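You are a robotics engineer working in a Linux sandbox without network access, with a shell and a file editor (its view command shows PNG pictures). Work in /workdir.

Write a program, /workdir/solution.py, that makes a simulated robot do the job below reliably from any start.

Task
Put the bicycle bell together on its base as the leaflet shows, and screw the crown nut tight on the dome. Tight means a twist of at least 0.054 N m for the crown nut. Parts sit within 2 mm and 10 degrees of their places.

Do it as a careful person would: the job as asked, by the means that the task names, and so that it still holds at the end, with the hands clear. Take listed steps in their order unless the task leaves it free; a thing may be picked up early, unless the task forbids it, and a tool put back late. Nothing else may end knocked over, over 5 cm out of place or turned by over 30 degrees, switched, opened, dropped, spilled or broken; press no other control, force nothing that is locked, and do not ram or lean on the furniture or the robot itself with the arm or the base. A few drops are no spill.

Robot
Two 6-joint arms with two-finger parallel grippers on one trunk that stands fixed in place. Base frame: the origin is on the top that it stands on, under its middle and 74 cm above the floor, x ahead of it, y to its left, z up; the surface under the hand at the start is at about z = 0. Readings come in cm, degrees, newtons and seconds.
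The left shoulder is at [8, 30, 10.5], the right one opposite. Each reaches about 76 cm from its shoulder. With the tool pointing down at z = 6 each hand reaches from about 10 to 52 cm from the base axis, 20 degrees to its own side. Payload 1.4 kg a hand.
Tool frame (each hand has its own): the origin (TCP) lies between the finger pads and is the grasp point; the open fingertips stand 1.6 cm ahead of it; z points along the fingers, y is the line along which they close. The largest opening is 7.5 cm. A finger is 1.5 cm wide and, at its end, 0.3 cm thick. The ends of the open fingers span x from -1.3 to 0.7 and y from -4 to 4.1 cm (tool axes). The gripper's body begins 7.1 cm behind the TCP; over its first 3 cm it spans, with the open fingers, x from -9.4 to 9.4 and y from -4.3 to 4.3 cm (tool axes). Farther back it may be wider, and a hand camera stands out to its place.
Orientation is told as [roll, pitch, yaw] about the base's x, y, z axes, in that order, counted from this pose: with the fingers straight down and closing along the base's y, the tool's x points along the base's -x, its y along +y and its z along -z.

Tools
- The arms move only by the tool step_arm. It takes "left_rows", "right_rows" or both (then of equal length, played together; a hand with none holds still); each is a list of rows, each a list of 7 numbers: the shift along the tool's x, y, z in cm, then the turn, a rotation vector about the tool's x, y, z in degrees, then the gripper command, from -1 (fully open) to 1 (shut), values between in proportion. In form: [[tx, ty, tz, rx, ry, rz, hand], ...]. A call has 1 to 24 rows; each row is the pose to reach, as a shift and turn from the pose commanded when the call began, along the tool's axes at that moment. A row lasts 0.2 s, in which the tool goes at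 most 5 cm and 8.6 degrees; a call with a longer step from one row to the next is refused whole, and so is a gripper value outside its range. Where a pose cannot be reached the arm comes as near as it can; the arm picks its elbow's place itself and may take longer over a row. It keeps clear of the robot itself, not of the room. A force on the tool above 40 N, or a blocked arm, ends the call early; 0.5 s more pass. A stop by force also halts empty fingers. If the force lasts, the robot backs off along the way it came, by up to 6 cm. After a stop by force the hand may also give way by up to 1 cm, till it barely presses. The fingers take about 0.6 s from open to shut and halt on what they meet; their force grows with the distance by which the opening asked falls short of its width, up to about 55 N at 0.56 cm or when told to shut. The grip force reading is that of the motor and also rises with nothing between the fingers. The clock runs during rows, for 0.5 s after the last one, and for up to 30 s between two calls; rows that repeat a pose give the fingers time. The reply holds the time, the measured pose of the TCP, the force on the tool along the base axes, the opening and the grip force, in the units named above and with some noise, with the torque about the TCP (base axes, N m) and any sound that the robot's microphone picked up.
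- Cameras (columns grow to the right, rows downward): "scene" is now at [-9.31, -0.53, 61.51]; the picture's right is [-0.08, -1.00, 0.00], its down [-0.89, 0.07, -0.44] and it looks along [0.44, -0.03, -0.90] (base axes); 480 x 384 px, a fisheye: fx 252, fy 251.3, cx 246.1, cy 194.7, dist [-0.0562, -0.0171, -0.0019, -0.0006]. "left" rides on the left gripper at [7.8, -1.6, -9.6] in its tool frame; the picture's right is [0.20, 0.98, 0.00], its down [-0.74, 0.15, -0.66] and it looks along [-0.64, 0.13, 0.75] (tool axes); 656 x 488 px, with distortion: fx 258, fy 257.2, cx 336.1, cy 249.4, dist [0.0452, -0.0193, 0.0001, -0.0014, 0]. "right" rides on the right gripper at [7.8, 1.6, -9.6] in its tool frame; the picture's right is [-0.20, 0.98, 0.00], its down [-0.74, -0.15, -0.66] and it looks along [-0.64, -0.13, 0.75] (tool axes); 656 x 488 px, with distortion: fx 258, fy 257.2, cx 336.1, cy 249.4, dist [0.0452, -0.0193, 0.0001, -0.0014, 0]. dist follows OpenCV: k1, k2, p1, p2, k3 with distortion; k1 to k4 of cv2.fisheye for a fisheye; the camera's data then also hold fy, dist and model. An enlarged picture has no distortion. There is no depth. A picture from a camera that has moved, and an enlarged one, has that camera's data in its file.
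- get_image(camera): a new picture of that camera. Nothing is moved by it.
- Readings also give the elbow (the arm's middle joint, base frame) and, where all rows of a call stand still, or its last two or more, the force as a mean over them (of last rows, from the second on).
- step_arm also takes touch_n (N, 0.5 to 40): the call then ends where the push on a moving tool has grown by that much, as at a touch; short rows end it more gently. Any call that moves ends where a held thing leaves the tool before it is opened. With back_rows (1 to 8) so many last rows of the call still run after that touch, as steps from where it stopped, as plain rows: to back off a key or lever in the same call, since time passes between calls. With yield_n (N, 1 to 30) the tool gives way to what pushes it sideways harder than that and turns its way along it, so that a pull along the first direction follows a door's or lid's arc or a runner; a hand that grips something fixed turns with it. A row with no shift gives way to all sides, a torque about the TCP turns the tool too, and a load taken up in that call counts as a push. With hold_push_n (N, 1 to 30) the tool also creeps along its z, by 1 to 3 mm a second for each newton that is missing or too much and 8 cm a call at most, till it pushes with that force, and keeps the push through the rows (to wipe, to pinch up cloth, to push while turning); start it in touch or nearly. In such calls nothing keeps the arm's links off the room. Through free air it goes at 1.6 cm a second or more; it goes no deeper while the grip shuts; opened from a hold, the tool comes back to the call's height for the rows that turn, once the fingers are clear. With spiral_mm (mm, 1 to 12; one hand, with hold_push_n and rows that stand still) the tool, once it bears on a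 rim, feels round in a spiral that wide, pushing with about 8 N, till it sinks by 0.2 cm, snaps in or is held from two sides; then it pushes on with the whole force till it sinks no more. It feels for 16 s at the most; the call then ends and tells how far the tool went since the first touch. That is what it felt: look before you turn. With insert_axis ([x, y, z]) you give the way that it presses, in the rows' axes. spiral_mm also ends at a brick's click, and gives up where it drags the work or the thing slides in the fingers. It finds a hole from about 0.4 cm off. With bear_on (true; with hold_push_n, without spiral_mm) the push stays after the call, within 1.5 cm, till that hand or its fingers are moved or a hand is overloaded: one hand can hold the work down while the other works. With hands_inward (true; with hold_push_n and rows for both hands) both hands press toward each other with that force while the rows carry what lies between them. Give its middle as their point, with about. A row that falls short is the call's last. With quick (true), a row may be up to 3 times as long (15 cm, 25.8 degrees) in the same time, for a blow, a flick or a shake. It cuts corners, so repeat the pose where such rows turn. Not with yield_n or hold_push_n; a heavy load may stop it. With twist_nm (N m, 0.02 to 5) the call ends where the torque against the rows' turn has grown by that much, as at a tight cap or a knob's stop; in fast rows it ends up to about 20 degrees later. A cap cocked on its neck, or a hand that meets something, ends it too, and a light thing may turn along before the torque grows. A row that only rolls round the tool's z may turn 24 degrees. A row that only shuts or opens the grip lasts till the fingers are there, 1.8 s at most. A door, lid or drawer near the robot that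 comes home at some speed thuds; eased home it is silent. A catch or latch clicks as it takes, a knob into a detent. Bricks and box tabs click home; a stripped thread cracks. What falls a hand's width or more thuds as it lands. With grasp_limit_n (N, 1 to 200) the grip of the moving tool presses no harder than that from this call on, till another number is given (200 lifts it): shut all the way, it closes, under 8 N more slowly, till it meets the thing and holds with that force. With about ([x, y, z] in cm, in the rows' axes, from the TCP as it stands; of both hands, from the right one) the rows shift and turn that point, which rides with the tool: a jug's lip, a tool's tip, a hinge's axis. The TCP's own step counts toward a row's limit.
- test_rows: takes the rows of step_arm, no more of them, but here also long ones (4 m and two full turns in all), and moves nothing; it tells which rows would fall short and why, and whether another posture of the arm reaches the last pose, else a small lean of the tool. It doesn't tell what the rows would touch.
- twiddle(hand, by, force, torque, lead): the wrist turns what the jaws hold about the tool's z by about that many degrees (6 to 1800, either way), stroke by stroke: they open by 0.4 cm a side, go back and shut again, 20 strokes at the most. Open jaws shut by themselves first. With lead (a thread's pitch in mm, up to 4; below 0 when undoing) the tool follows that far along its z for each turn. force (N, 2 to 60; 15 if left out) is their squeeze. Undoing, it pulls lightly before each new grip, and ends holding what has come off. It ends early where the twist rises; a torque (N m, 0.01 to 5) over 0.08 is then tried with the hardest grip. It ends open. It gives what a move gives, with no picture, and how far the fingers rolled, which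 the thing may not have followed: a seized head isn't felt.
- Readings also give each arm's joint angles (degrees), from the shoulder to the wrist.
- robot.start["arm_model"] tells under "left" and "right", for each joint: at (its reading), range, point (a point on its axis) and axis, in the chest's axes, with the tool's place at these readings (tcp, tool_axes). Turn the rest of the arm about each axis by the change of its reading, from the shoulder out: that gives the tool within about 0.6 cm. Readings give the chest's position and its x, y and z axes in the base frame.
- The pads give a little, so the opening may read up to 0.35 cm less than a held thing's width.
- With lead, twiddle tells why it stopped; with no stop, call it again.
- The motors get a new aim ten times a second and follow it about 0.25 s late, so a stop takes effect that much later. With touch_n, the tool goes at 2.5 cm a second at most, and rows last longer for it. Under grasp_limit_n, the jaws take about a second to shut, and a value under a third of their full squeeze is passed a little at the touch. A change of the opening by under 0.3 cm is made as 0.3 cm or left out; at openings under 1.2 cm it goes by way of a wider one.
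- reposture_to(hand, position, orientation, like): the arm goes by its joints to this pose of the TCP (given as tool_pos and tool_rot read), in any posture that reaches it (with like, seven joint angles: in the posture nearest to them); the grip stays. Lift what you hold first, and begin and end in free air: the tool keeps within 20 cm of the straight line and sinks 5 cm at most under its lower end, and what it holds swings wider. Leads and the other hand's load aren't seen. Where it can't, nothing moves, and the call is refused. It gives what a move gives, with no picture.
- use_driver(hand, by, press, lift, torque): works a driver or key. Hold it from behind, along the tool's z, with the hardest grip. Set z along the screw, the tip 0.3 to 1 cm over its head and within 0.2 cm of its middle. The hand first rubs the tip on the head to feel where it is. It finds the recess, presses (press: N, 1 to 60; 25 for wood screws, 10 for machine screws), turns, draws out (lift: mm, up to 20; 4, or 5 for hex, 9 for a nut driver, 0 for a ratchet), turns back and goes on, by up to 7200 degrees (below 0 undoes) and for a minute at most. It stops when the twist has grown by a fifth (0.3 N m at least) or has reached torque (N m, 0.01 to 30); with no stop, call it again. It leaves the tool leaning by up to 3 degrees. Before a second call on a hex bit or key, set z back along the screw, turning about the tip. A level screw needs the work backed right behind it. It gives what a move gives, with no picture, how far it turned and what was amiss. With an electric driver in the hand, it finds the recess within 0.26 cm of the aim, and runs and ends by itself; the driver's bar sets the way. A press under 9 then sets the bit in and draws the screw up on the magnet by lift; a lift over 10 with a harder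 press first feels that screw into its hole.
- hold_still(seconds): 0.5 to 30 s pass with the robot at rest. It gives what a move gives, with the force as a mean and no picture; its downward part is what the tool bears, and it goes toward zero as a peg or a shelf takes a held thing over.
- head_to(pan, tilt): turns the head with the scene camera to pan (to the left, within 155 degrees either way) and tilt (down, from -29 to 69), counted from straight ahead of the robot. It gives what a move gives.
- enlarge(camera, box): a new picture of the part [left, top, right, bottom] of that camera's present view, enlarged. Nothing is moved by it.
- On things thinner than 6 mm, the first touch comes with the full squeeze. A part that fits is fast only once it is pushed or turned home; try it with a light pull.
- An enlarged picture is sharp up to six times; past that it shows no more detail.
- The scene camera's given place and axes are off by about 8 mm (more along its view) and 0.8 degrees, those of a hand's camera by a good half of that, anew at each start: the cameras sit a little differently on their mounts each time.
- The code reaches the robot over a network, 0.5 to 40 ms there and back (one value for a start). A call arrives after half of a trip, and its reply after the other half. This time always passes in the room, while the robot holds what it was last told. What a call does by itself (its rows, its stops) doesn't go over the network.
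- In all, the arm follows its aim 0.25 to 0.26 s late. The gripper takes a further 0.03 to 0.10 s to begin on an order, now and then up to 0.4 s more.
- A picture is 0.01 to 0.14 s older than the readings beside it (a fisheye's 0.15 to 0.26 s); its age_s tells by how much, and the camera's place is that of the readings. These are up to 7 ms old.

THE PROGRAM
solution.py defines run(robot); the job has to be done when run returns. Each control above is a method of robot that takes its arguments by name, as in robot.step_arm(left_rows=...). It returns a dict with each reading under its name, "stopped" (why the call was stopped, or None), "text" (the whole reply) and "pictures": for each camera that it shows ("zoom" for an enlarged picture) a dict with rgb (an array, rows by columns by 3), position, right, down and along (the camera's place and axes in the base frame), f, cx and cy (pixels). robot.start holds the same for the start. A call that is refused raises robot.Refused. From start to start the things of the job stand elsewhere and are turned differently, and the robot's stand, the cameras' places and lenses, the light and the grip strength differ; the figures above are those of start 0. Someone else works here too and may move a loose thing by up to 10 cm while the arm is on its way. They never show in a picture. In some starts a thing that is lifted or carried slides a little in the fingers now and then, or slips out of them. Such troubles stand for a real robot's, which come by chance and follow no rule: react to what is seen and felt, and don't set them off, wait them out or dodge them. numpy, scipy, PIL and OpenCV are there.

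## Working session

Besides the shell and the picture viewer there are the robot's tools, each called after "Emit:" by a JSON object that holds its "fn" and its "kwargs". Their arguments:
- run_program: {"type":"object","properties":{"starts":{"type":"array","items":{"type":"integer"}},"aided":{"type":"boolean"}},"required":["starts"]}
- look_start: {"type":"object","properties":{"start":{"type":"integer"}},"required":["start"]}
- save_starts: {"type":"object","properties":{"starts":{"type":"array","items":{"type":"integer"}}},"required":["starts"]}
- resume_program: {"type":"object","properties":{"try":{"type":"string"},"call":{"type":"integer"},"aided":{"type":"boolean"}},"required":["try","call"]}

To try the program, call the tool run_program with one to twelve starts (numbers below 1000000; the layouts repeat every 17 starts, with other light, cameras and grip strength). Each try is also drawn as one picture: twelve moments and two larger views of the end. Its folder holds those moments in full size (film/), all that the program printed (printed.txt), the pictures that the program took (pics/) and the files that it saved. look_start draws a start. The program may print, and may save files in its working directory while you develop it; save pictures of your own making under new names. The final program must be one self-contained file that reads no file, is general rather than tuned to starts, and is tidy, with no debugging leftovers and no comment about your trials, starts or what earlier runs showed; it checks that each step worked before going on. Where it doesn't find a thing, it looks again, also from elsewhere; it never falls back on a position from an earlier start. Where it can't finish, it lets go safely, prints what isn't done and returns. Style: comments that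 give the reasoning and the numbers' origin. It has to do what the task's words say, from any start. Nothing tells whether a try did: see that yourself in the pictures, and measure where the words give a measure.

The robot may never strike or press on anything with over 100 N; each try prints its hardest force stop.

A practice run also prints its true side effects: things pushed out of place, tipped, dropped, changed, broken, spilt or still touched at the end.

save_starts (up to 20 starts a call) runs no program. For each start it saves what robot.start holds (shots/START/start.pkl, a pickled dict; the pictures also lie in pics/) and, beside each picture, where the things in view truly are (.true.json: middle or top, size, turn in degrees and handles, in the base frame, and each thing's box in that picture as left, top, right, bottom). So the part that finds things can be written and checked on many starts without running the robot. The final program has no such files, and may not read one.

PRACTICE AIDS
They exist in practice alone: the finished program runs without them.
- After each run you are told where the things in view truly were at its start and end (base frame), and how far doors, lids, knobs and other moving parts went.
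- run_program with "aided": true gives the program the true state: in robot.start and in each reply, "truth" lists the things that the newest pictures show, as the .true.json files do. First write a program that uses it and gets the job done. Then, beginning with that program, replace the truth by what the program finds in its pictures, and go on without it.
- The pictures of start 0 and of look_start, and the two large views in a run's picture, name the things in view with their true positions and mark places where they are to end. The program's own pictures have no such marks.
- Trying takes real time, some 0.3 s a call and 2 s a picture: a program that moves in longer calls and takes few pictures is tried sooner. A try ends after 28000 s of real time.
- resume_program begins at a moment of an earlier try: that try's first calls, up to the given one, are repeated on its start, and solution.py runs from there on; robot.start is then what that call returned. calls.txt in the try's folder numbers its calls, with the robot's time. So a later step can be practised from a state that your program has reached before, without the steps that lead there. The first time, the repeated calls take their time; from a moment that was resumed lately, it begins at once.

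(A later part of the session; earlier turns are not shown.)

```bash
cd /workdir; sed -n 1,520p src/60_job.py
```

```text
# ----------------------------------------------------------------------------------------------
# The job.
# ----------------------------------------------------------------------------------------------

class Job(Workplace):
    def __init__(self, robot):
        super().__init__(robot)
        self.hold = None  # the part that is in a hand
        self.tried = {part: [] for part in self.parts}  # the ways in which each part has been gone for
        self.mishaps = (Trouble, robot.Refused)

    def seat_of(self, part):
        """Where the part belongs, given how those before it lie."""
        lever, spring, gear, link, rotor, ring, other_ring, dome, nut = self.parts
        if part is spring:
            hook = apply(inv(self.bell) @ self.places[lever], np.r_[LEVER_HOOK, 0])[:2]
            return self.bell @ level(*(hook + SPRING_PIN) / 2, 0.255, bearing(SPRING_PIN - hook))
        if part in (ring, other_ring):
            yaw = 90 + wrap(yaw_of(inv(self.bell) @ self.places[rotor]) - 90, 180)
            return self.bell @ level(0, 0, ROTOR_DECK, yaw) @ level(RING_PIN if part is ring else -RING_PIN, 0, 0)
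        return self.bell @ {lever: level(*LEVER_PIN, 0), gear: level(*GEAR_PIN, 0),
                            link: level(*(LEVER_PIN + GEAR_PIN) / 2, 0.6, bearing(GEAR_PIN - LEVER_PIN)),
                            rotor: level(0, 0, 0, 90), dome: level(0, 0, DOME_SEAT), nut: level(0, 0, NUT_SEAT)}[part]

    def misses(self, part, T):
        """From each of the part's holes to where it belongs."""
        return apply(part.like(self.seat_of(part), T), part.holes) - apply(T, part.holes)

    def seated(self, part, T):
        """The task allows 2 mm and 10 degrees; a little is kept in hand for the errors of measuring."""
        seat = part.like(self.seat_of(part), T)
        return norm(apply(T, part.dots) - apply(seat, part.dots), axis=1).max() < 0.17 and norm(offset(seat, T)[3:]) < 7

    def engaged(self, part, T):
        """Whether the pins are in the part's holes."""
        miss = self.misses(part, T)
        return norm(miss[:, :2], axis=1).max() < 0.15 and -miss[:, 2].min() < part.rise - 0.07 and tilt_of(T) < 12 + part.roll

    # ---- taking and leaving

    def examine(self, arm, part, T, radius):
        """The part's pose, within `radius` of T, as the hand that is about to take it sees it."""
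        middle = apply(T, part.middle)
        if self.in_cup(middle):
            fit = self.watch(arm, part, T, min(radius, 0.3))
        else:
            self.orient(arm)
            picture, screens = arm.look(middle, 0.6 * part.size + radius), self.screens(middle, part)

            def fitted(turns, give):
                guesses = [swung(T, middle, turn) for turn in turns]
                return search([picture], part.solid, guesses, flat(radius), (radius, radius, 0.3, give, give, 3), screens)[0]

            leans = norm(lean_of(part, T)) > 3
            fit = fitted(np.outer((0, -4, 4) if radius > 1 else (0,), UP), 2.0 if leans else 0.1)
            if leans or fit.support < 0.7:
                other = fitted(at_height(np.r_[circle(6, n=6), circle(12, n=6)], 0), 5.0)
                fit = other if other.support > fit.support + 0.03 else fit
            note("part", part.name, fit, T, [picture], part.solid, screens)
            # What the part rests on tells its distance to about 1 mm; its size in a clear picture tells it better.
            slide = (self.room.grounded(part, fit.T, picture.camera[:3, 3]) - fit.T)[:3, 3]
            note("   slide", slide)
            fit.T = shifted(fit.T, slide * np.interp(fit.support, (0.6, 0.75), (0.5, 0.2)) * (norm(slide) < 0.5))
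        if fit.support < 0.5:
            raise Trouble(f"the {part.name} isn't where it was seen")
        return part.like(fit.T, T)

    def reach_for(self, hold, height, above=0.0):
        """Brings the open fingers around the part, from that height, looking after each step.

        With `above`, the fingertips are lined up so far over their place, and then feel for the floor.
        """
        arm, part = hold.arm, hold.part
        for step in range(7):
            goal, tolerance = shifted(hold.tool, (height + above) * UP), 0.04 + 0.1 * height
            arm.settle(goal, TIP * UP, tolerance)
            blocked = arm.pressing and (apply(arm.tool, TIP * UP) - apply(goal, TIP * UP))[2] > tolerance
            arm.ease()
            hold.found_at(self.examine(arm, part, hold.start, 0.6))
            self.set_place(part, hold.start)
            miss = apply(hold.tool, TIP * UP) + above * UP - apply(arm.tool, TIP * UP)
            note("   miss", miss, blocked, above)
            if blocked and miss[2] < -0.25:
                break
            if height == 0 and norm(miss * (1, 1, not (blocked or above))) < 0.09 + 0.02 * step:
                if above:
                    arm.nudge((min(miss[2], 0) - 0.55) * UP, pace=0.3)
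                    note("   touch", apply(arm.tool, TIP * UP) - apply(hold.tool, TIP * UP), arm.reading[:3, 3] - arm.aim[:3, 3], arm.force)
                    arm.ease()
                return
            if norm(miss[:2]) < 0.2:
                height = 0.0
        raise Trouble(f"the fingers don't get around the {part.name}")

    def way_in(self, picks):
        """The best hold with which the part goes straight from where it lies to its seat, or None."""
        part = picks.part
        # The nut has to be held along its axis, to be turned by the wrist.
        usable = part.grips[:, 2, 2] < -0.999 if part is self.parts[-1] else True
        return picks.for_goal(shifted(self.seat_of(part), part.drop * UP), part.rise - part.drop + 0.3, usable)

    def choose(self, part, T):
        """The best hold for the part. Only where there is no other may the fingers come close to things, or brush them."""
        for play, slack in ((TAKE_PLAY, 0.0), (0.4, 0.0), (0.16, 0.04), (0.16, 0.25)):
            picks = Picks(self.room, self.arms, part, T, play, slack)
            for way in self.tried[part]:
                picks.shun(*way)
            hold = self.way_in(picks) or picks.for_turning()
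            if hold:
                note("PLAN", part.name, hold, slack)
                return hold
        raise Stuck(f"no hand can take the {part.name} as it lies")

    def approach(self, part, T):
        """Brings a hand to 3 cm above its hold on the part, and gives that hold."""
        middle = apply(T, part.middle)
        here = [norm(tool[:3, 3] - middle) < 1.5 + part.size / 2 and not shunned for _, tool, shunned in self.tried[part]]
        if sum(here) >= 4 and not self.in_cup(middle):
            raise Stuck(f"four tries haven't got the {part.name} away from where it lies")
        for _ in range(4):
            hold = self.choose(part, T)
            arm = hold.arm
            try:
                self.park(self.other(arm))
                arm.open_to(hold.width + hold.play)
                self.travel(arm, within_reach(arm, shifted(hold.tool, 3 * UP)))
                reached = not arm.shortfall([arm.aim_for(hold.tool)])
            except NoWay:
                reached = False
            self.tried[part].append((arm, hold.tool, not reached))
            if reached:
                return hold
        raise Stuck(f"no hand gets to the {part.name}")

    def drag(self, part, T):
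        """Draws a part out of a tight spot. The fingertips, pressed on it with some 6 N, grip better than the table does."""
        for arm, tool, shift in islice(drags(self.room, self.arms, part, T), 3):
            try:
                self.park(self.other(arm))
                arm.grasp(CARRY_FORCE)
                self.travel(arm, within_reach(arm, shifted(tool, 2 * UP)))
            except NoWay:
                continue
            note("DRAG", part.name, arm.side, tool[:3, 3], shift)
            for height in (1.2, 0.4):
                self.orient(arm)
                arm.settle(shifted(tool, height * UP), TIP * UP, 0.05)
            arm.nudge(-0.9 * UP, pace=0.3)
            arm.nudge(shift, pace=0.4)
            self.set_place(part, shifted(T, shift))
            self.withdraw(arm)
            arm.open_to(RELEASE_PLAY)
            return
        raise Trouble(f"the {part.name} can't be drawn clear")

    def take(self, hold):
        arm, part = hold.arm, hold.part
        if self.in_cup(hold.start[:3, 3]):
            self.stand_by(self.other(arm), apply(hold.start, part.dots[::9]), hold.tool, part)
        to_floor = self.room.headroom(hold.tool[None], hold.width + hold.play)[0] < 0.1
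        hold.found_at(self.examine(arm, part, hold.start, 1.5))
        self.reach_for(hold, 1.0, 0.15 * to_floor)
        planned, hold.held = hold.held, inv(arm.tool) @ hold.start
        # The fingers bring the part to their middle as they shut.
        hold.held[1, 3] += (apply(planned, part.middle) - apply(hold.held, part.middle))[1] + hold.aside
        arm.grasp(CARRY_FORCE)
        note("grasped", arm.width, hold.width, offset(planned, inv(arm.tool) @ hold.start))
        if not hold.firm:
            raise Trouble(f"the fingers missed the {part.name}")
        self.hold = hold

    def withdraw(self, arm):
        """Lifts the hand straight up: by 1.5 cm, and near the base until what it holds is above the post."""
        low = apply(arm.tool, TIP * UP)
        if self.hold and self.hold.arm is arm:
            low[2] = min(low[2], apply(self.hold.place, self.hold.part.dots)[:, 2].min())
        rise = max(1.5, self.bell[2, 3] + POST_TOP + 0.6 - low[2] if self.in_cup(low) else 0.0)
        arm.play(arm.path([within_reach(arm, shifted(arm.tool, h * UP)) for h in np.linspace(0, rise, 4)[1:]], pace=0.8))

    def let_go(self):
        hold, self.hold = self.hold, None
        self.set_place(hold.part, hold.place)
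        hold.arm.open_to(hold.width + RELEASE_PLAY)
        self.withdraw(hold.arm)

    def lay_down(self):
        """Lays the held part on a free spot, if possible so that it can go in from there; else back where it was."""
        hold = self.hold
        arm, part = hold.arm, hold.part
        self.park(self.other(arm))
        tools = put_downs(self.room, hold)

        def handy(tool):
            T = tool @ hold.held
            return tilt_of(T) < 26 and self.way_in(Picks(self.room, self.arms, part, swung(T, T[:3, 3], lean_of(part, T))))

        for tool in (*islice(filter(handy, tools[:12]), 2), *tools[:12:3], shifted(hold.tool, 0.1 * UP)):
            try:
                self.travel(arm, within_reach(arm, shifted(tool, 1.5 * UP)), hold)
            except NoWay:
                continue
            note("lay down", part.name, tool[:3, 3], tilt_of(tool @ hold.held))
            arm.settle(tool, TIP * UP, 0.1, pace=0.5)
            self.let_go()
            return
        raise Trouble(f"there is no place to lay the {part.name} down")

    # ---- putting a part in

    def check_hold(self, first=False):
        """Measures anew how the part sits in the fingers; tells how far its holes are from where they belong."""
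        hold = self.hold
        arm, part = hold.arm, hold.part
        if not hold.firm:
            raise Trouble(f"the {part.name} has slipped")
        fit = self.watch(arm, part, hold.place, *((0.4, 3.0) if first else (0.2, 0.0)))
        if first or fit.support < 0.62:
            # It may have slid in the fingers.
            fit = fit.unless(self.watch(arm, part, hold.place, 1.0, 28.0, fit.pictures))
        if first and fit.support < 0.62:
            # Or it has rolled over as the fingers shut.
            fit = fit.unless(self.watch(arm, part, hold.place, 0.6, 120.0, fit.pictures))
        if fit.support < 0.42:
            raise Trouble(f"the {part.name} isn't in the fingers as it was")
        note("   at", self.misses(part, fit.T).mean(0), tilt_of(fit.T), "in hand", offset(hold.place, fit.T), "lag", arm.reading[:3, 3] - arm.aim[:3, 3], arm.force, arm.width)
        hold.held = inv(arm.tool) @ fit.T
        return self.misses(part, fit.T)

    def best_seat(self):
        """The pose at its seat that suits the part as it is now held, and how far above that it is let go; or None."""
        hold = self.hold
        arm, part = hold.arm, hold.part
        seat = part.like(self.seat_of(part), hold.place)
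        yaws = range(-45, 46, 15) if part.round and not self.engaged(part, hold.place) else [0]
        rolls = np.unique(np.linspace(-part.roll, part.roll, 5))
        seats = np.array([seat @ pose(turn=(roll, 0, yaw)) for roll, yaw in product(rolls, yaws)])
        costs = np.array([0.05 * norm(offset(hold.place, T)[3:]) + 0.08 * tilt_of(T) for T in seats])
        # Let go with the pins 0.2 cm into its holes, it still slides home.
        drops = np.arange(part.drop, max(part.rise - 0.2, part.drop + 0.01), 0.12)
        for slack in (0.03, 0.15):
            merits = np.array([rate_tools(self.room, arm, part, shifted(seats, drop * UP) @ inv(hold.held),
                                          np.full(len(seats), hold.width), RELEASE_PLAY, part.rise - drop + 0.3,
                                          MOST_LEAN + 10, slack) - costs - 1.5 * drop for drop in drops])
            if merits.max() > -np.inf:
                i, k = np.unravel_index(merits.argmax(), merits.shape)
                note("best seat", slack, drops[i], offset(seat, seats[k])[3:], norm(offset(hold.place, seats[k])[3:]))
                return seats[k], drops[i]
        return None

    def line_up(self, seat, miss):
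        """Brings the part's holes to just above the pins; it comes down only while it is on course."""
        hold = self.hold
        arm, part = hold.arm, hold.part
        ready = part.rise + 0.12 + 0.006 * tilt_of(seat)
        for step in range(10):
            height, aside = -miss[:, 2].mean(), norm(miss[:, :2], axis=1).max()
            if height < ready + 0.2 and aside < 0.04 + 0.006 * step and angle_between(hold.place[:3, 2], seat[:3, 2]) < 2:
                break
            height = max(ready, height - (1.8 if aside < 0.3 else 0.0))
            tool = shifted(seat, height * UP) @ inv(hold.held)
            arm.settle(tool, apply(hold.held, part.holes.mean(0)), 0.025 + 0.1 * (height - ready))
            miss = self.check_hold()
        return miss

    def lower(self, seat, miss, height):
        """Lowers the part to that height above its seat, rubbing it round if it sticks. Tells how far off it ends."""
        hold = self.hold
        for radius in (0, 0, 0.1, 0.17):
            turn = rotvec(hold.part.like(seat, hold.place) @ inv(hold.place))
            hold.arm.nudge(miss.mean(0) + height * UP, turn * (norm(turn) > 1.2), apply(hold.place, hold.part.holes.mean(0)), pace=0.3)
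            if radius:
                aim = hold.arm.aim
                hold.arm.play([shifted(aim, np.r_[step, 0]) for step in circle(radius, n=9, span=(0, 360))] + [aim] * 2)
            miss = self.check_hold()
            if -miss[:, 2].min() < height + 0.1:
                break
        return miss

    def insert(self):
        """Brings the held part onto its pins, and down them as far as the fingers have room."""
        hold = self.hold
        arm, part = hold.arm, hold.part
        if not self.engaged(part, hold.place):
            self.withdraw(arm)
            over = shifted(hold.goal, (self.bell[2, 3] + POST_TOP + 0.6 - hold.goal[2, 3]) * UP)
            self.travel(arm, within_reach(arm, over @ inv(hold.held)), hold)
            targets = apply(shifted(hold.goal, part.rise * UP), part.dots[::9])
            self.stand_by(self.other(arm), targets, hold.goal @ inv(hold.held), part)
        miss = self.check_hold(first=True)
        for _ in range(4):
            if self.engaged(part, hold.place):
                break
            seat, drop = self.best_seat() or (None, None)
            if seat is None:
                raise Trouble(f"the {part.name} can't go in as it is held")
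            miss = self.lower(seat, self.line_up(seat, miss), max(drop, part.rise - 0.3))
        if not self.engaged(part, hold.place):
            raise Trouble(f"the {part.name} doesn't go on")
        seat, drop = self.best_seat() or (None, None)
        while seat is not None and part is not self.parts[-1]:
            height = max(drop, -miss[:, 2].mean() - 0.6)
            miss = self.lower(seat, miss, min(height, -miss[:, 2].mean()))
            if height == drop or -miss[:, 2].min() > height + 0.1:
                break

    def confirm(self, arm, part):
        """Checks that the part sits as it should, and that those before it still do."""
        seat = part.like(self.seat_of(part), self.places[part])
        fit = self.watch(arm, part, seat, 0.35, 4.0)
        if fit.support < 0.6:
            fit = fit.unless(self.watch(arm, part, seat, 1.0, 21.0, fit.pictures))
        self.set_place(part, fit.T)
        note("FINAL", part.name, offset(seat, fit.T), fit.support)
        if fit.support < 0.45 or not self.seated(part, fit.T):
            raise Trouble(f"the {part.name} doesn't sit in its place")
        self.fitted.append(part)
        if part in self.parts[-2:]:
            return  # The dome hides the others.
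        for earlier in self.fitted[:-1]:
            T = self.places[earlier]
            check = self.watch(arm, earlier, T, 0.15, 5.0, fit.pictures)
            # Too little may show to tell. Where enough does, a part in its place has 0.65 and more of its edges borne out.
            if check.count > 150 and check.support > 0.65:
                self.set_place(earlier, check.T)
                note("EARLIER", earlier.name, offset(earlier.like(self.seat_of(earlier), check.T), check.T), check.support)
            if check.count > 150 and check.support < 0.35 or not self.seated(earlier, self.places[earlier]):
                note("UNSEATED", earlier.name)
                self.fitted.remove(earlier)

    # ---- the nut

    def twist(self, arm):
        """The torque against a turn that tightens, as a mean of five readings."""
        twists = []
        for _ in range(5):
            arm.read(self.robot.hold_still(seconds=0.5))
            twists.append(arm.twist)
        return np.mean(twists)

    def reach_for_nut(self, hold, height):
        """Centres the open fingers, at the roll that they have, on the nut, which stands that far above its seat."""
        hold.held = pose((0.06, 0, TIP + 0.25), FINGERS_DOWN)
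        hold.start = hold.part.like(shifted(self.seat_of(hold.part), height * UP), hold.place)
        self.reach_for(hold, 0.0)

    def run_down(self, hold):
        """Spins the nut down its thread of 0.7 mm pitch, two turns at a time, until it bears on the dome."""
        arm, nut = hold.arm, hold.part
        height, idle = -self.misses(nut, hold.place)[0, 2], 0
        while idle < 3:
            reply = self.robot.twiddle(hand=arm.side, by=720, force=25, torque=0.08, lead=0.7)
            self.hold = None  # From the first stroke on it sits on the post.
            arm.read(reply)
            # The hand may creep up between the strokes, until the fingers shut above the nut.
            arm.aim, bears = arm.reading, reply["stopped"] and arm.width > 1
            arm.open_to(hold.width + TAKE_PLAY)
            fit = self.watch(arm, nut, shifted(self.seat_of(nut), max(height - 0.1, 0) * UP), 0.3, 4.0)
            before, height = height, -self.misses(nut, fit.T)[0, 2]
            note("twiddled", reply["text"][reply["text"].find("fingers rolled"):].replace("\n", "; "), "height", height, arm.angles[5], arm.width)
            if fit.support < 0.5 or not self.engaged(nut, fit.T):
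                raise Trouble("the nut doesn't take the thread")
            if height < 0.06 and bears:
                return
            idle = idle + 1 if height > before - 0.03 else 0
            self.reach_for_nut(hold, height)
        if height > 0.1:
            raise Trouble("the nut doesn't go further down")

    def tighten(self, hold):
        """Turns the nut by small steps until the wrist feels clearly more than the 0.054 N m that are asked for.

        The wrist's own friction changes by some 0.02 N m from step to step, so it has to feel twice as much,
        and over 0.07 N m at the step before. A nut that bears gains about 0.012 N m a degree.
        """
        arm = hold.arm
        for force in (38, 38, 55, 55):
            self.reach_for_nut(hold, 0.0)
            # The wrist needs 70 degrees of room to roll on. Its own friction is felt with the fingers still open.
            back = max(6.0, arm.chain.limits[-1, 0] + 80 - arm.angles[-1])
            arm.glide(arm.aim @ pose(turn=-back * UP))
            self.reach_for_nut(hold, 0.0)
            arm.glide(arm.aim @ pose(turn=6 * UP))
            friction = self.twist(arm)
            arm.grasp(force)
            if not hold.firm:
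                raise Trouble("the fingers missed the nut")
            rolled, twist, tight = 0.0, 0.0, False
            while rolled < 66 and not tight:
                step, before = 2.5 if twist > 0.06 else 5.0, twist
                arm.glide(arm.aim @ pose(turn=step * UP), pace=1.0)
                rolled, twist = rolled + step, self.twist(arm) - friction
                tight = twist > 0.108 and before > 0.07 or twist > 0.14
                note("twist", force, twist, friction, arm.angles[5], rolled)
            note("tight", arm, tight, friction)
            arm.open_to(hold.width + TAKE_PLAY)
            if tight:
                return twist
        raise Trouble("the nut doesn't come tight")

    # ---- all of it

    def fit(self, part):
        """One attempt to bring the part to its seat, or at least to where it can go in from."""
        self.review()
        T = self.locate(part)
        if self.seated(part, T) and part is not self.parts[-1]:
            self.fitted.append(part)
            return
        try:
            hold = self.approach(part, T)
        except Stuck as trouble:
            self.tried[part].clear()
            if self.engaged(part, T):
                raise
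            print(f"As {trouble}, it is drawn aside.")
            self.drag(part, T)
            return
        self.take(hold)
        if hold.goal is None:
            self.withdraw(hold.arm)
            self.lay_down()
            return
        self.insert()
        if part is self.parts[-1]:
            self.run_down(hold)
            print(f"The crown nut is tight: the wrist felt {self.tighten(hold):.2f} N m.")
            self.withdraw(hold.arm)
        else:
            self.let_go()
        self.confirm(hold.arm, part)

    def recover(self):
        """Frees the hands after a mishap: a part that is still held is laid down, and the hands rise."""
        hold = self.hold
        if hold:
            # If the part has slipped out, the fingers now shut on nothing.
            hold.arm.grasp(CARRY_FORCE)
            hold.width = hold.arm.width + 0.1
            if hold.width < 0.2:
                self.hold = None
                self.forget(hold.part)
            elif self.engaged(hold.part, hold.place):
                self.let_go()
            else:
                self.withdraw(hold.arm)
                self.lay_down()
        for arm in self.arms:
            if arm.opening == 0:
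                arm.open_to(arm.width + RELEASE_PLAY)
            if arm.tool[2, 3] < self.bell[2, 3] + POST_TOP + 2.5:
                self.withdraw(arm)

    def persist(self, step):
        """Tries a step up to three times; tells whether it worked."""
        for _ in range(3):
            try:
                step()
                return True
            except self.mishaps as trouble:
                print(f"Then: {trouble}.")
        return False

    def assemble(self):
        patience = dict.fromkeys(self.parts, 10.0)
        while len(self.fitted) < len(self.parts):
            part = next(part for part in self.parts if part not in self.fitted)
            if patience[part] <= 0:
                raise Trouble(f"the {part.name} can't be put in")
            try:
                patience[part] -= 0.5
                self.fit(part)
            except self.mishaps as trouble:
                print(f"At the {part.name}: {trouble}.")
                note("TROUBLE", part.name, trouble)
                # A search of the whole table is made twice at the most.
                patience[part] -= 4.5 if isinstance(trouble, Lost) else 0.5
                if not self.persist(self.recover) and self.hold:
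                    raise Trouble(f"the {part.name} can't be laid down") from None

    def finish(self):
        """Leaves the hands empty and clear of the bell, as far as they get."""
        self.persist(self.recover)
        for arm in self.arms:
            self.persist(partial(self.park, arm))


def run(robot):
    job = Job(robot)
    try:
        job.survey()
        job.assemble()
        print("The bell is put together.")
    except job.mishaps as trouble:
        missing = ", ".join(part.name for part in job.parts if part not in job.fitted)
        print(f"Not done, as {trouble}. Not in place: {missing}.")
    finally:
        # Until the leaflet has been found, the hands haven't moved.
        if job.leaflet is not None:
            job.finish()
```

```bash
cd /workdir; cat src/58_place.py
```

```text
# ----------------------------------------------------------------------------------------------
# Keeping track of where things are.
# ----------------------------------------------------------------------------------------------

def note(*words): pass


class Head:
    """The scene camera; `camera` is the best guess of its pose."""

    def __init__(self, robot):
        self.robot, self.lens, self.camera, self.cast = robot, None, None, np.zeros(2)

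    def turn(self, pan, tilt):
        self.robot.head_to(pan=pan, tilt=tilt)
        self.lens = self.robot.get_image(camera="scene")["pictures"]["scene"]
        self.camera = camera_pose(self.lens)

    def look(self, point, span):
        return enlarged(self.robot, "scene", self.lens, self.camera, self.cast, point, span)

    def overview(self):
        place, along = self.camera[:3, 3], self.camera[:3, 2]
        return self.look(place - along * place[2] / along[2], 32)


class Workplace:
    """The table as the cameras show it, and the hands' ways over it. All poses count from the base as first seen."""

    def __init__(self, robot):
        self.robot, self.room, self.parts, self.head = robot, Room(), kit(), Head(robot)
        self.arms = [Arm(robot, side) for side in ("left", "right")]
        self.bell, self.leaflet = None, None
        self.places, self.fitted = {}, []  # each part's last known pose; the parts that are in
        self.looks = {part: [] for part in self.parts}  # the directions from which each part has been inspected

    def other(self, arm):
        return self.arms[1 - self.arms.index(arm)]

    def set_bell(self, T):
        for part in self.fitted:
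            self.set_place(part, T @ inv(self.bell) @ self.places[part])
        self.bell = self.room.bell = T
        dots = BASE.dots(0.12)
        self.room.clouds["base"] = apply(T, np.r_[dots[dots[:, 2] > -0.3], thinned(dots, 0.4)])

    def set_board(self, T):
        self.room.board = level(*T[:2, 3], -TABLE_TOP, yaw_of(T))
        pegs = BOARD.dots(0.25)
        rim = np.concatenate([np.linspace(a, b, 200) for a, b in zip(CORNERS, np.roll(CORNERS, 1, 0))])
        self.room.clouds["board"] = apply(self.room.board, np.r_[pegs[pegs[:, 2] > BOARD_TOP + 0.1], at_height(rim, BOARD_TOP)])

    def set_place(self, part, T):
        self.places[part] = T
        self.room.clouds[part.name] = apply(T, part.dots)

    def claim(self, part, T):
        """Notes a part that has been seen from close by; another that was taken to be there is somewhere else."""
        for other in self.kin(part):
            if other in self.places and norm((self.places[other] - T)[:2, 3]) < 1.2:
                self.forget(other)
        self.set_place(part, T)

    def forget(self, part):
        self.places.pop(part, None)
        self.room.clouds.pop(part.name, None)

    def in_cup(self, point):
        x, y, z = apply(inv(self.bell), point)
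        return np.hypot(x, y) < 4.5 and z > -1.0

    def kin(self, part):
        """The parts still to go in that are of this one's colour, and so may be mistaken for it; itself among them."""
        return [other for other in self.parts if other.colour is part.colour and other not in self.fitted or other is part]

    def loose_screens(self, near, without, reach=8.0):
        """The fingers, and the parts near a place, but for those named."""
        solid = fingers(self.arms[0].width).at(self.arms[0].tool) + fingers(self.arms[1].width).at(self.arms[1].tool)
        for part, T in self.places.items():
            if part not in without and norm(T[:3, 3] - near) < reach:
                solid += part.solid.at(T)
        return solid

    def screens(self, near, *without):
        """What may hide a part at that place from a hand's camera."""
        solid = self.loose_screens(near, without) + BASE.at(self.bell)
        return solid if self.room.floor(near) else solid + SLAB.at(self.room.board)

    def all_screens(self, *without):
        solid = self.loose_screens(self.bell[:3, 3], without, np.inf) + BASE.at(self.bell)
        return solid if self.leaflet is None else solid + LEAFLET.at(self.leaflet)

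    def landmark(self, broad):
        """What the cameras go by, in the base's frame: the base and, if `broad`, also the board, the lever and the dome."""
        solid = BASE + BOARD.at(inv(self.bell) @ self.room.board) if broad else BASE
        for part in self.fitted:
            shape = part.solid.at(inv(self.bell) @ self.places[part])
            solid += shape if broad and part in (self.parts[0], self.parts[-2]) else shape.mute()
        return solid

    def arm_screens(self):
        return self.arms[0].solid() + self.arms[1].solid()

    # ---- moving about

    def travel(self, arm, goal, load=None):
        """Takes the first free way that the robot, which knows its own body best, has nothing against."""
        self.room.clouds["other arm"] = self.other(arm).solid().dots(1.5)
        try:
            paths = map(arm.path, islice(free_ways(self.room, arm, goal, load), 5))
            aims = next((aims for aims in paths if not arm.shortfall(aims)), None)
        finally:
            del self.room.clouds["other arm"]
        if aims is None:
            raise NoWay(f"the {arm.side} hand has no free way")
        arm.swing(aims)

    def park(self, arm):
        """Draws the hand back to beside its shoulder, where it hides nothing from the head."""
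        home = arm.chain.inverse(hand_pose((24, 40 * arm.outward, 14)))[0]
        if np.abs(arm.angles - home).max() > 3:
            self.travel(arm, home)

    def viewpoints(self, arm, targets, offsets, screens, shunned):
        """Postures from which the hand's camera sees the targets, as (merit, joint angles, direction of view).

        The targets' middle is at one of the offsets in the tool's axes; the shunned directions count less.
        """
        point = targets.mean(0)
        tools = np.array([hand_pose(point, yaw, pitch) @ pose(np.negative(spot))
                          for spot, pitch, yaw in product(offsets, (-8, -22, -36), range(-180, 180, 15))])
        tools = tools[angle_between(point - (tools @ arm.mount)[:, :3, 3], -UP) < 78]
        angles = arm.angles_for(tools)
        tools, angles = (values[arm.leeway(angles) > 2.5] for values in (tools, angles))
        if not len(tools):
            return []
        gaps = self.room.clearance(arm, angles)
        found = []
        for camera, posture, gap in zip((tools @ arm.mount)[gaps > 1.5], angles[gaps > 1.5], gaps[gaps > 1.5]):
            ray = point - camera[:3, 3]
            novelty = min([60.0] + [angle_between(ray, other) for other in shunned])
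            merit = 3 * in_sight(camera, targets, screens).mean() + 0.1 * min(gap, 4) + 0.015 * novelty - 0.04 * norm(ray)
            # Steep views show most; the hand should look in from its own side, and not move further than it must.
            merit += -0.01 * angle_between(ray, -UP) - 0.3 * arm.outward * unit(ray)[1] - 0.002 * norm(posture - arm.angles)
            found.append((merit, posture, ray))
        return found

    def go_and_look(self, options):
        """Takes up the best of the viewpoints, given as (merit, joint angles, direction, arm), that has a free way."""
        for _, posture, ray, arm in sorted(options, key=lambda option: -option[0])[:6]:
            try:
                arm.opening = 7.5
                self.travel(arm, posture)
                return arm, ray
            except NoWay:
                continue
        raise NoWay("no hand finds a place to look from")

    # ---- the base, and what the arms learn from it

    def find_base(self):
        """The base's pose as the head sees it, and the picture; its blue plinth is about 8 cm across."""
        wide, screens, best = self.head.overview(), self.arm_screens(), Fit(None)
        for _, pixel in patches(wide, BLUE, 8.0, screens)[:8]:
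            x, y, _ = wide.ground(pixel, 3.0)
            # The base bears out some 3/4 of its edges; the leaflet's drawings of it, up to 1/2.
            picture = self.head.look((x, y, 3.0), 14) if best.support < 0.68 else None
            if picture is not None:
                guesses = [level(x, y, -TABLE_TOP, yaw) for yaw in range(-90, 91, 10)]
                fit = search([picture], BASE, guesses, flat(5), (2, 2, 1, 0.8, 0.8, 5), screens, rough=True)[0]
                note("find base", "", fit, guesses[9], [picture], BASE, screens)
                fit.pictures, best = [picture], max(best, fit, key=lambda fit: fit.support)
        if best.support < 0.58:
            raise Trouble("the bell's base isn't to be seen")
        return best.T, best.pictures[0]

    def find_origin(self):
        """Where the head sees the foot of its own mast. The camera's errors put that up to 3 cm from the origin."""
        picture = self.head.look(4 * UP, 9)
        fit = search([picture], MAST, [np.eye(4)], flat(4), (2, 2, 0.7, 0.01, 0.01, 0.01))[0] if picture else Fit(None)
        note("origin", fit.support, picture and fit.T[:3, 3])
        return fit.T[:3, 3] * (1, 1, 0) if fit.support > 0.6 else np.zeros(3)

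    def find_kit(self):
        """Finds base, board and leaflet. Base and board stand level on the table, which corrects the camera's pose."""
        base, close = self.find_base()
        wide, screens = self.head.overview(), self.arm_screens() + BASE.at(base)
        guesses = [base @ level(0, 0, 0, yaw) for yaw in range(-30, 31, 5)]
        board = search([wide], BOARD, guesses, flat(8), (2, 2, 0.3, 0.3, 0.3, 3), screens)[0]
        if board.support < 0.55:
            raise Trouble("the board isn't to be seen")
        both = refine([close, wide], BASE + BOARD.at(inv(base) @ board.T), base, (2, 2, 1, 0.8, 0.8, 1))
        note("board", board.support, both, base, [wide], BOARD, screens)
        bell = level(*both.T[:2, 3], -TABLE_TOP, yaw_of(both.T))
        self.head.camera = bell @ inv(both.T) @ self.head.camera
        origin = self.find_origin()
        self.set_bell(shifted(bell, -origin))
        wide.camera = close.camera = self.head.camera = shifted(self.head.camera, -origin)
        self.set_board(refine([close, wide], BOARD, self.bell @ inv(base) @ board.T, (1, 1, 1, 1, 1, 2), screens).T)
        self.head.cast = colour_cast(close, self.room.board)

        # The leaflet stands somewhere behind the board and about faces the robot.
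        guesses = [level(self.bell[0, 3] + 20, self.bell[1, 3], 0, yaw) for yaw in range(-30, 31, 4)]
        guesses = [shifted(T, (dx, dy, 0)) for T in guesses for dx in (-6, 6) for dy in (-10, 10)]
        fit = search([wide], LEAFLET, guesses, np.diag((6, 10, 0))[:2], (3, 3, 0.2, 0.3, 1, 3), screens, tries=6)[0]
        note("leaflet", "", fit, guesses[0], [wide], LEAFLET, screens)
        if fit.support < 0.65:
            raise Trouble("the leaflet, which the hands must keep clear of, isn't to be seen")
        self.leaflet = fit.T
        self.room.clouds["leaflet"] = apply(fit.T, LEAFLET.dots(1.0))

    def find_fingers(self, arm):
        """Learns where the camera sits on the hand, from the fingers in its picture."""
        arm.open_to(4.9)
        tool = arm.tool
        picture = arm.look(apply(tool, 0.6 * UP), 3.6)
        axes = picture.camera[:3, :3].T
        guesses = [shifted(tool, axes[2] * depth) for depth in (0, -0.6, 0.6, -1.2, 1.2)]
        fit = search([picture], fingers(arm.width), guesses, 1.5 * axes[:2], (0.5, 0.5, 0.5, 0.4, 0.15, 0.4))[0]
        note("fingers", arm.side, fit, tool, [picture], fingers(arm.width), None)
        if fit.support > 0.55:
            arm.mount = inv(fit.T) @ picture.camera
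        return fit.support > 0.55

    def sight(self, arm, height=0.5, span=3.6, unsure=False, broad=False):
        """A picture of the base whose camera is placed by the base in it; the arm learns from it."""
        picture = arm.look(apply(self.bell, height * UP), span)
        landmark, screens, fit = self.landmark(False), self.loose_screens(self.bell[:3, 3], self.fitted), Fit(self.bell)
        if broad:
            # The dome leaves too few of the base's edges to search by, so the arm has to be near the truth already.
            self.orient(arm)
            picture.camera, landmark = arm.tool @ arm.mount, self.landmark(True)
            fit = refine([picture], landmark, self.bell, (0.2, 0.2, 0.2, 0.4, 0.4, 0.4), screens, reaches=(12, 6, 3))
        elif not unsure:
            fit = search([picture], landmark, [self.bell], flat(0.5), (0.3, 0.3, 0.3, 0.5, 0.5, 0.5), screens, tries=1)[0]
        if fit.support < 0.65:
            # Readings may be 6 degrees off at first, which makes 4 cm; once learnt, the joints' play leaves 1.5 cm.
            guesses = [self.bell @ level(0, 0, z, yaw) for yaw in ((0, -5, 5) if unsure else (0,)) for z in (0, -1, 1)]
            wider = search([picture], landmark, guesses, flat(4.0 if unsure else 1.5), (2, 2, 2, 6, 6, 6), screens)[0]
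            fit = fit.unless(refine([picture], landmark, wider.T, (2, 2, 2, 6, 6, 6), screens, reaches=(5, 3)))
        note("base", arm.side, fit, self.bell, [picture], landmark, screens, arm)
        if fit.support < 0.58:
            raise Trouble(f"the {arm.side} camera doesn't find the base where it was")
        arm.learn(self.bell, fit)
        picture.camera = self.bell @ inv(fit.T) @ picture.camera
        return picture

    def orient(self, arm):
        """Lets the arm learn from whatever its camera sees of board and base, wherever it is."""
        picture, T = arm.wide_view(), pose(apply(arm.tool, TIP * UP))
        landmark = (self.landmark(True).at(self.bell) + LEAFLET.at(self.leaflet).mute()).at(inv(T))
        screens = self.loose_screens(T[:3, 3], self.fitted, np.inf) + PALM.at(arm.tool) + self.other(arm).solid()
        fit = refine([picture], landmark, T, (0.3, 0.3, 0.3, 0.6, 0.6, 0.6), screens, reaches=(10, 5, 3), count=300)
        miss = offset(T, fit.T)
        note("orient", arm.side, fit, T)
        # The arm is seldom off by half as much as this; a fit that is has taken one edge for another.
        if fit.support > 0.7 and fit.count > 80 and norm(miss[:3]) < 0.6 and norm(miss[3:]) < 1.4:
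            # The board's edges are a little rounded, which limits what they can tell.
            fit.covariance += np.diag(np.square([0.02, 0.02, 0.02, 0.06, 0.06, 0.06]))
            arm.learn(T, fit)

    def calibrate(self, arm):
        """Looks at the base from several sides, which shows what the arm's readings get wrong."""
        views = []
        for x, y, z, yaw, pitch in ((-4, 12, 17, -45, -20), (-9, 4, 16, 0, -15), (0, 10, 16, -90, -15), (-4, 5, 14, -30, -5),
                                    (-6, 8, 17, -20, -20), (-2, 14, 15, -70, -15)):
            T = hand_pose(self.bell[:3, 3] * (1, 1, 0) + (x, arm.outward * y, z), arm.outward * yaw, pitch)
            try:
                posture = within_reach(arm, T)
                if self.room.clearance(arm, posture[None])[0] < 1.0:
                    continue
                self.travel(arm, posture)
                arm.cast = colour_cast(self.sight(arm, -1.0, 7.0, unsure=True), self.room.board)
                views.append(arm.wide_view())
            except Trouble:
                continue
            if len(views) == 4:
                break
        if len(views) < 2:
            raise Trouble(f"the {arm.side} camera doesn't find the base")
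        # The hand's camera tells more finely than the head's where the board lies.
        screens = self.all_screens() + fingers(arm.width).at(arm.tool)
        self.set_board(refine(views, BOARD, self.room.board, (0.1, 0.1, 0.001, 0.001, 0.001, 0.3), screens, reaches=(5, 3)).T)
        self.park(arm)

    def survey(self):
        for pan, tilt in ((0, 55), (20, 50), (-20, 50), (0, 45)):
            try:
                self.head.turn(pan, tilt)
                self.find_kit()
                break
            except Trouble as trouble:
                print(f"With the head at {pan}, {tilt}: {trouble}.")
        else:
            raise Trouble("the kit isn't to be seen")
        for arm in self.arms:
            self.park(arm)
        self.review()
        for arm in self.arms:
            # Dark fingers show badly against a shadow, but well against the board.
            for T in (None, hand_pose(self.bell[:3, 3] * (1, 1, 0) + (-6, arm.outward * 12, 17))):
                if T is not None:
                    self.travel(arm, within_reach(arm, T))
                if self.find_fingers(arm):
                    break
            else:
                raise Trouble(f"the {arm.side} camera doesn't find its fingers")
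            arm.opening = 7.5
            self.calibrate(arm)

    def check_base(self):
        """Follows the base if it has been moved."""
        picture, screens = self.head.look(self.bell[:3, 3] - 3 * UP, 10), self.loose_screens(self.bell[:3, 3], ())
        fit = search([picture], BASE, [self.bell], flat(1.0), (1, 1, 0.01, 0.01, 0.01, 3), screens, tries=1)[0]
        note("check base", "", fit, self.bell)
        T = fit.T if fit.support > 0.55 else self.find_base()[0]
        if norm(T[:2, 3] - self.bell[:2, 3]) > 0.5 or abs(yaw_of(T) - yaw_of(self.bell)) > 2.5:
            self.set_bell(level(*T[:2, 3], -TABLE_TOP, yaw_of(T)))
            for arm in self.arms:
                arm.doubt(0.5, 1.5)
                self.calibrate(arm)

    # ---- the parts

    def tiles(self, columns):
        """Pictures from the head, each of some 20 cm of the table within the hands' reach."""
        pictures = (self.head.look((x, self.bell[1, 3] + y, 0), 10) for x in (10, 26, 44) for y in columns)
        return [picture for picture in pictures if picture is not None]

    def candidates(self, part, pictures, screens, most=6):
        """Grounded fits of the part at the clearest patches of its colour; the likeliest comes first."""
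        spots = [(clearness, picture, pixel) for picture in pictures
                 for clearness, pixel in patches(picture, part.colour, part.girth, screens) if picture.inside(pixel, 12)]
        points = [self.places[other][:3, 3] for other in self.kin(part) if other in self.places and other is not part]
        fits = []
        for clearness, picture, pixel in sorted(spots, key=lambda spot: -spot[0]):
            point = picture.ground(pixel, self.room.floor(picture.ground(pixel, 0.5)) + 0.5) - 0.5 * UP
            # The robot's own feet are no parts, and nothing can be taken from behind the leaflet.
            taken = min(norm(point[:2]) - 5.7, *(norm((point - arm.chain.points[0])[:2]) - 6.5 for arm in self.arms))
            if taken < 0 or apply(inv(self.leaflet), point)[0] > 2 or any(norm((point - other)[:2]) < 1.2 for other in points):
                continue
            points.append(point)
            fit, eye = identify(picture, part, point, 0.3 * part.size + 0.3, screens)[0], picture.camera[:3, 3]
            # From 1 cm nearer, so that a part on a peg isn't taken to lie behind the peg.
            fit.T = self.room.grounded(part, shifted(fit.T, unit(eye - point)), eye)
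            # From the head, edges tell little about the smallest parts; their patches have a clearness of 0.2 and more.
            fit.score = fit.score * np.clip(clearness / 0.2, 0, 1) ** 2 + 0.5 * clearness
            fit.pictures = [picture]
            fits.append(fit)
            if len(fits) == most:
                break
        return sorted(fits, key=lambda fit: -fit.score)

    def review(self):
        """With both hands drawn back, checks that things are where they were, and looks for those that aren't."""
        for arm in self.arms:
            self.park(arm)
        self.check_base()
        tiles, arms = self.tiles((-21, 0, 21)), self.arm_screens()
        # The spring is the least plain, so it comes last, when the others are known.
        for part in sorted(self.parts, key=lambda part: part.colour is BLACK):
            if part in self.fitted:
                continue
            screens, least = self.all_screens(part) + arms, 0.3
            if part in self.places:
                T = self.places[part]
                if self.in_cup(T[:3, 3]) or in_sight(self.head.camera, apply(T, part.dots[::9]), screens).mean() < 0.6:
                    continue
                tile = min(tiles, key=lambda tile: norm(tile.pixels(T[:3, 3]) - (tile.width / 2, tile.height / 2)))
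                fit = search([tile], part.solid, [T], flat(1.0), (0.6, 0.6, 0.3, 2, 2, 3), screens, tries=2)[0]
                least = max(least, judge(tile, part, fit, screens).score + 0.25)
                note("still", part.name, round(fit.score, 2))
                if fit.score > 0.45:
                    continue
            for fit in self.candidates(part, tiles, screens)[:1]:
                note("scan", f"{part.name} {fit.score:.2f}", fit, self.bell, fit.pictures, part.solid, screens)
                if fit.score > least:
                    self.set_place(part, fit.T)

    def look_at(self, part, point, radius):
        """Brings the hand that sees the place best to look at it; gives that hand."""
        targets = point + at_height(np.r_[circle(radius, n=10), circle(radius / 2, n=6)], 0.3)
        screens, shunned = self.all_screens(*self.kin(part)) + SLAB.at(self.room.board), self.looks[part][-4:]
        offsets = [(1.5, 0, depth) for depth in (7, 11, 15) if depth > 1.5 * radius]
        options = [(*option, arm) for arm in self.arms for option in self.viewpoints(arm, targets, offsets, screens, shunned)]
        if options:
            self.park(self.other(max(options, key=lambda option: option[0])[3]))
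        arm, ray = self.go_and_look(options)
        self.looks[part].append(ray)
        self.orient(arm)
        return arm

    def inspect(self, part, point, radius):
        """A close look for the part within `radius` of a point on the floor. Gives the likeliest fit."""
        try:
            arm = self.look_at(part, point, part.size / 2 + radius / 3)
        except NoWay:
            return Fit(self.bell)
        picture = arm.look(point + 0.5 * UP, 0.6 * part.size + radius)
        screens, eye = self.screens(point, *self.kin(part)), picture.camera[:3, 3]
        fit = scrutinise(picture, part, point, radius, screens, self.room)
        note("inspect", f"{part.name} {fit.score:.2f} t{tilt_of(fit.T):.0f}", fit, level(*point), [picture], part.solid, screens)
        # A ring's edges fit the nut's knurling fairly well, so the other kind of part has its say.
        for rival in [other for other in self.kin(part) if other.size != part.size][-1:]:
            claim = scrutinise(picture, rival, point, radius, screens, self.room)
            note("rival", f"{rival.name} {claim.score:.2f} t{tilt_of(claim.T):.0f}", claim, level(*point))
            same = angle_between(apply(claim.T, rival.middle) - eye, apply(fit.T, part.middle) - eye) < 3.5
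            if claim.score > max(fit.score, FOUND):
                self.claim(rival, self.room.grounded(rival, claim.T, eye))
                fit.score *= not same
        if fit.score < FOUND or not self.in_cup(apply(fit.T, part.middle)):
            fit.T = self.room.grounded(part, fit.T, eye)
            return fit
        # In the cup it may lie on anything, so the other hand's camera has to tell its height.
        self.stand_by(self.other(arm), apply(fit.T, part.dots[::9]), arm.tool, part)
        both = self.watch(arm, part, fit.T, 1.0, 8.0)
        fit.T = both.T if both.support > 0.5 else fit.T
        return fit

    def leads(self, part):
        """Places where the part may be, with their radius: the likeliest first, then further and further afield."""
        def under(T):
            middle = apply(T, part.middle)
            return np.r_[middle[:2], apply(T, part.dots)[:, 2].min()], 1.5

        if part in self.places:
            yield under(self.places[part])
            self.forget(part)
        # It may have been taken for another of its colour.
        yield from [under(self.places[other]) for other in self.kin(part) if other in self.places]
        for arm in self.arms:
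            self.park(arm)
        screens = self.all_screens(part) + self.arm_screens()
        fits = self.candidates(part, self.tiles((-42, -21, 0, 21, 42)), screens, 10)
        likely = sum(fit.score > 0.3 for fit in fits[:3])
        yield from (under(fit.T) for fit in fits[:likely])
        # The head doesn't see well into the cup, nor behind the base.
        yield from [(apply(self.bell, 0.5 * UP), 2.8)] * 2
        yield from ((apply(self.bell, (7, y, BOARD_TOP)), 4.0) for y in (3, -3))
        yield from (under(fit.T) for fit in fits[likely:6] if fit.score > 0.15)
        yield from ((apply(self.bell, (x, 0, PLINTH[2])), 4.0) for x in (-2.5, 2.5))
        for x, y in product((4, -10, -22), (12, -12, 28, -28)):
            point = self.bell[:3, 3] * (1, 1, 0) + (x, y, 0)
            try:
                arm = self.look_at(part, point, 8.0)
            except NoWay:
                continue
            fits = self.candidates(part, [arm.look(point, 11)], self.all_screens(part))
            yield from (under(fit.T) for fit in fits[:2] if fit.score > 0.3)

    def locate(self, part):
        for point, radius in self.leads(part):
            fit = self.inspect(part, point, radius)
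            middle = apply(fit.T, part.middle)
            if 0.2 < fit.score < FOUND + 0.1 or fit.score > FOUND and radius > 3:
                # A faint or distant sighting is followed up from another side.
                again = self.inspect(part, np.r_[middle[:2], apply(fit.T, part.dots)[:, 2].min()], 1.5)
                fit = again if again.score > fit.score - 0.2 else fit
            if fit.score > FOUND:
                self.claim(part, fit.T)
                return fit.T
        raise Lost(f"the {part.name} isn't to be found")

    # ---- seeing a part at the base with both hands' cameras

    def stand_by(self, arm, targets, tool, part):
        """Brings a hand to where its camera sees the targets from the side.

        The other hand works at about that pose, or up to 4 cm above it, and rolls as far as the part asks.
        """
        worker, roll = self.other(arm), 220.0 if part is self.parts[-1] else 50.0 if part.round else 20.0
        postures = np.array([within_reach(worker, shifted(tool, height * UP)) for height in (0, 4)]).repeat(7, 0)
        postures[:, -1] = np.clip(postures[:, -1] + roll * np.tile(np.linspace(-1, 1, 7), 2), *(0.95 * worker.chain.limits[-1]))
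        taken = np.concatenate([worker.solid(posture).dots(2.0) for posture in (worker.angles, *postures)])
        taken = thinned(taken, 1.5)
        screens = self.screens(self.bell[:3, 3], part) + fingers(worker.width).at(tool)
        shunned = [targets.mean(0) - (tool @ worker.mount)[:3, 3]]

        def apart(posture):
            hand = hand_gap(apply(inv(arm.poses_at(posture)[0]), taken), 0.0, 7.5)
            return min(hand.min(), link_gaps(arm, posture, taken)[0])

        # At these places in the tool's axes the targets show between the open fingers, from 30 to 45 cm.
        offsets = [(-16, 0, 9), (-20, 0, 9), (-19, 0, 13), (-23, 0, 15), (-27, 0, 17), (-30, 0, 15)]
        options = self.viewpoints(arm, targets, offsets, screens, shunned)
        gaps, least = [apart(posture) for _, posture, _ in options], 0.0
        # The arms' shapes are known to about 3 cm, so the robot is asked, too, whether they would meet.
        for _ in range(3):
            self.go_and_look([(merit + 0.15 * min(gap, 5), *rest, arm) for (merit, *rest), gap in zip(options, gaps) if gap > least])
            note("stand by", arm.side, apart(arm.angles), norm(targets.mean(0) - (arm.tool @ arm.mount)[:3, 3]))
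            if "other arm" not in worker.shortfall(list(worker.chain.forward(postures)[0])):
                return
            least = apart(arm.angles) + 2.5
            if least > max(gaps):
                return

    def both_sights(self, arm, part, T):
        height = np.clip(apply(inv(self.bell) @ T, part.middle)[2], 0.5, 2.2)
        broad = part in self.parts[-2:]  # The dome hides the cup.
        return [self.sight(hand, height, 5.1 if broad else 3.6, broad=broad) for hand in (arm, self.other(arm))]

    def watch(self, arm, part, T, radius, lean=0.0, pictures=None):
        """Fits a part at the base that lies within `radius` and about `lean` degrees of pose T."""
        self.set_place(part, T)
        pictures = pictures or self.both_sights(arm, part, T)
        screens = self.screens(T[:3, 3], part)
        turns = [np.zeros(3)] + [axis * angle for axis in np.r_[np.eye(3), -np.eye(3)]
                                 for angle in np.arange(lean, 0, -max(7.0, lean / 8))]
        guesses = [swung(T, apply(T, part.middle), turn @ arm.tool[:3, :3].T) for turn in turns]
        give = 2.0 + lean / 30
        fit = search(pictures, part.solid, guesses, np.eye(3) * radius, (0.2, 0.2, 0.2, give, give, give), screens,
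                     tries=min(len(turns) + 2, 8))[0]
        fit.T, fit.pictures = part.like(fit.T, T), pictures
        note("watch", part.name, fit, T, pictures, part.solid, screens)
        return fit
```

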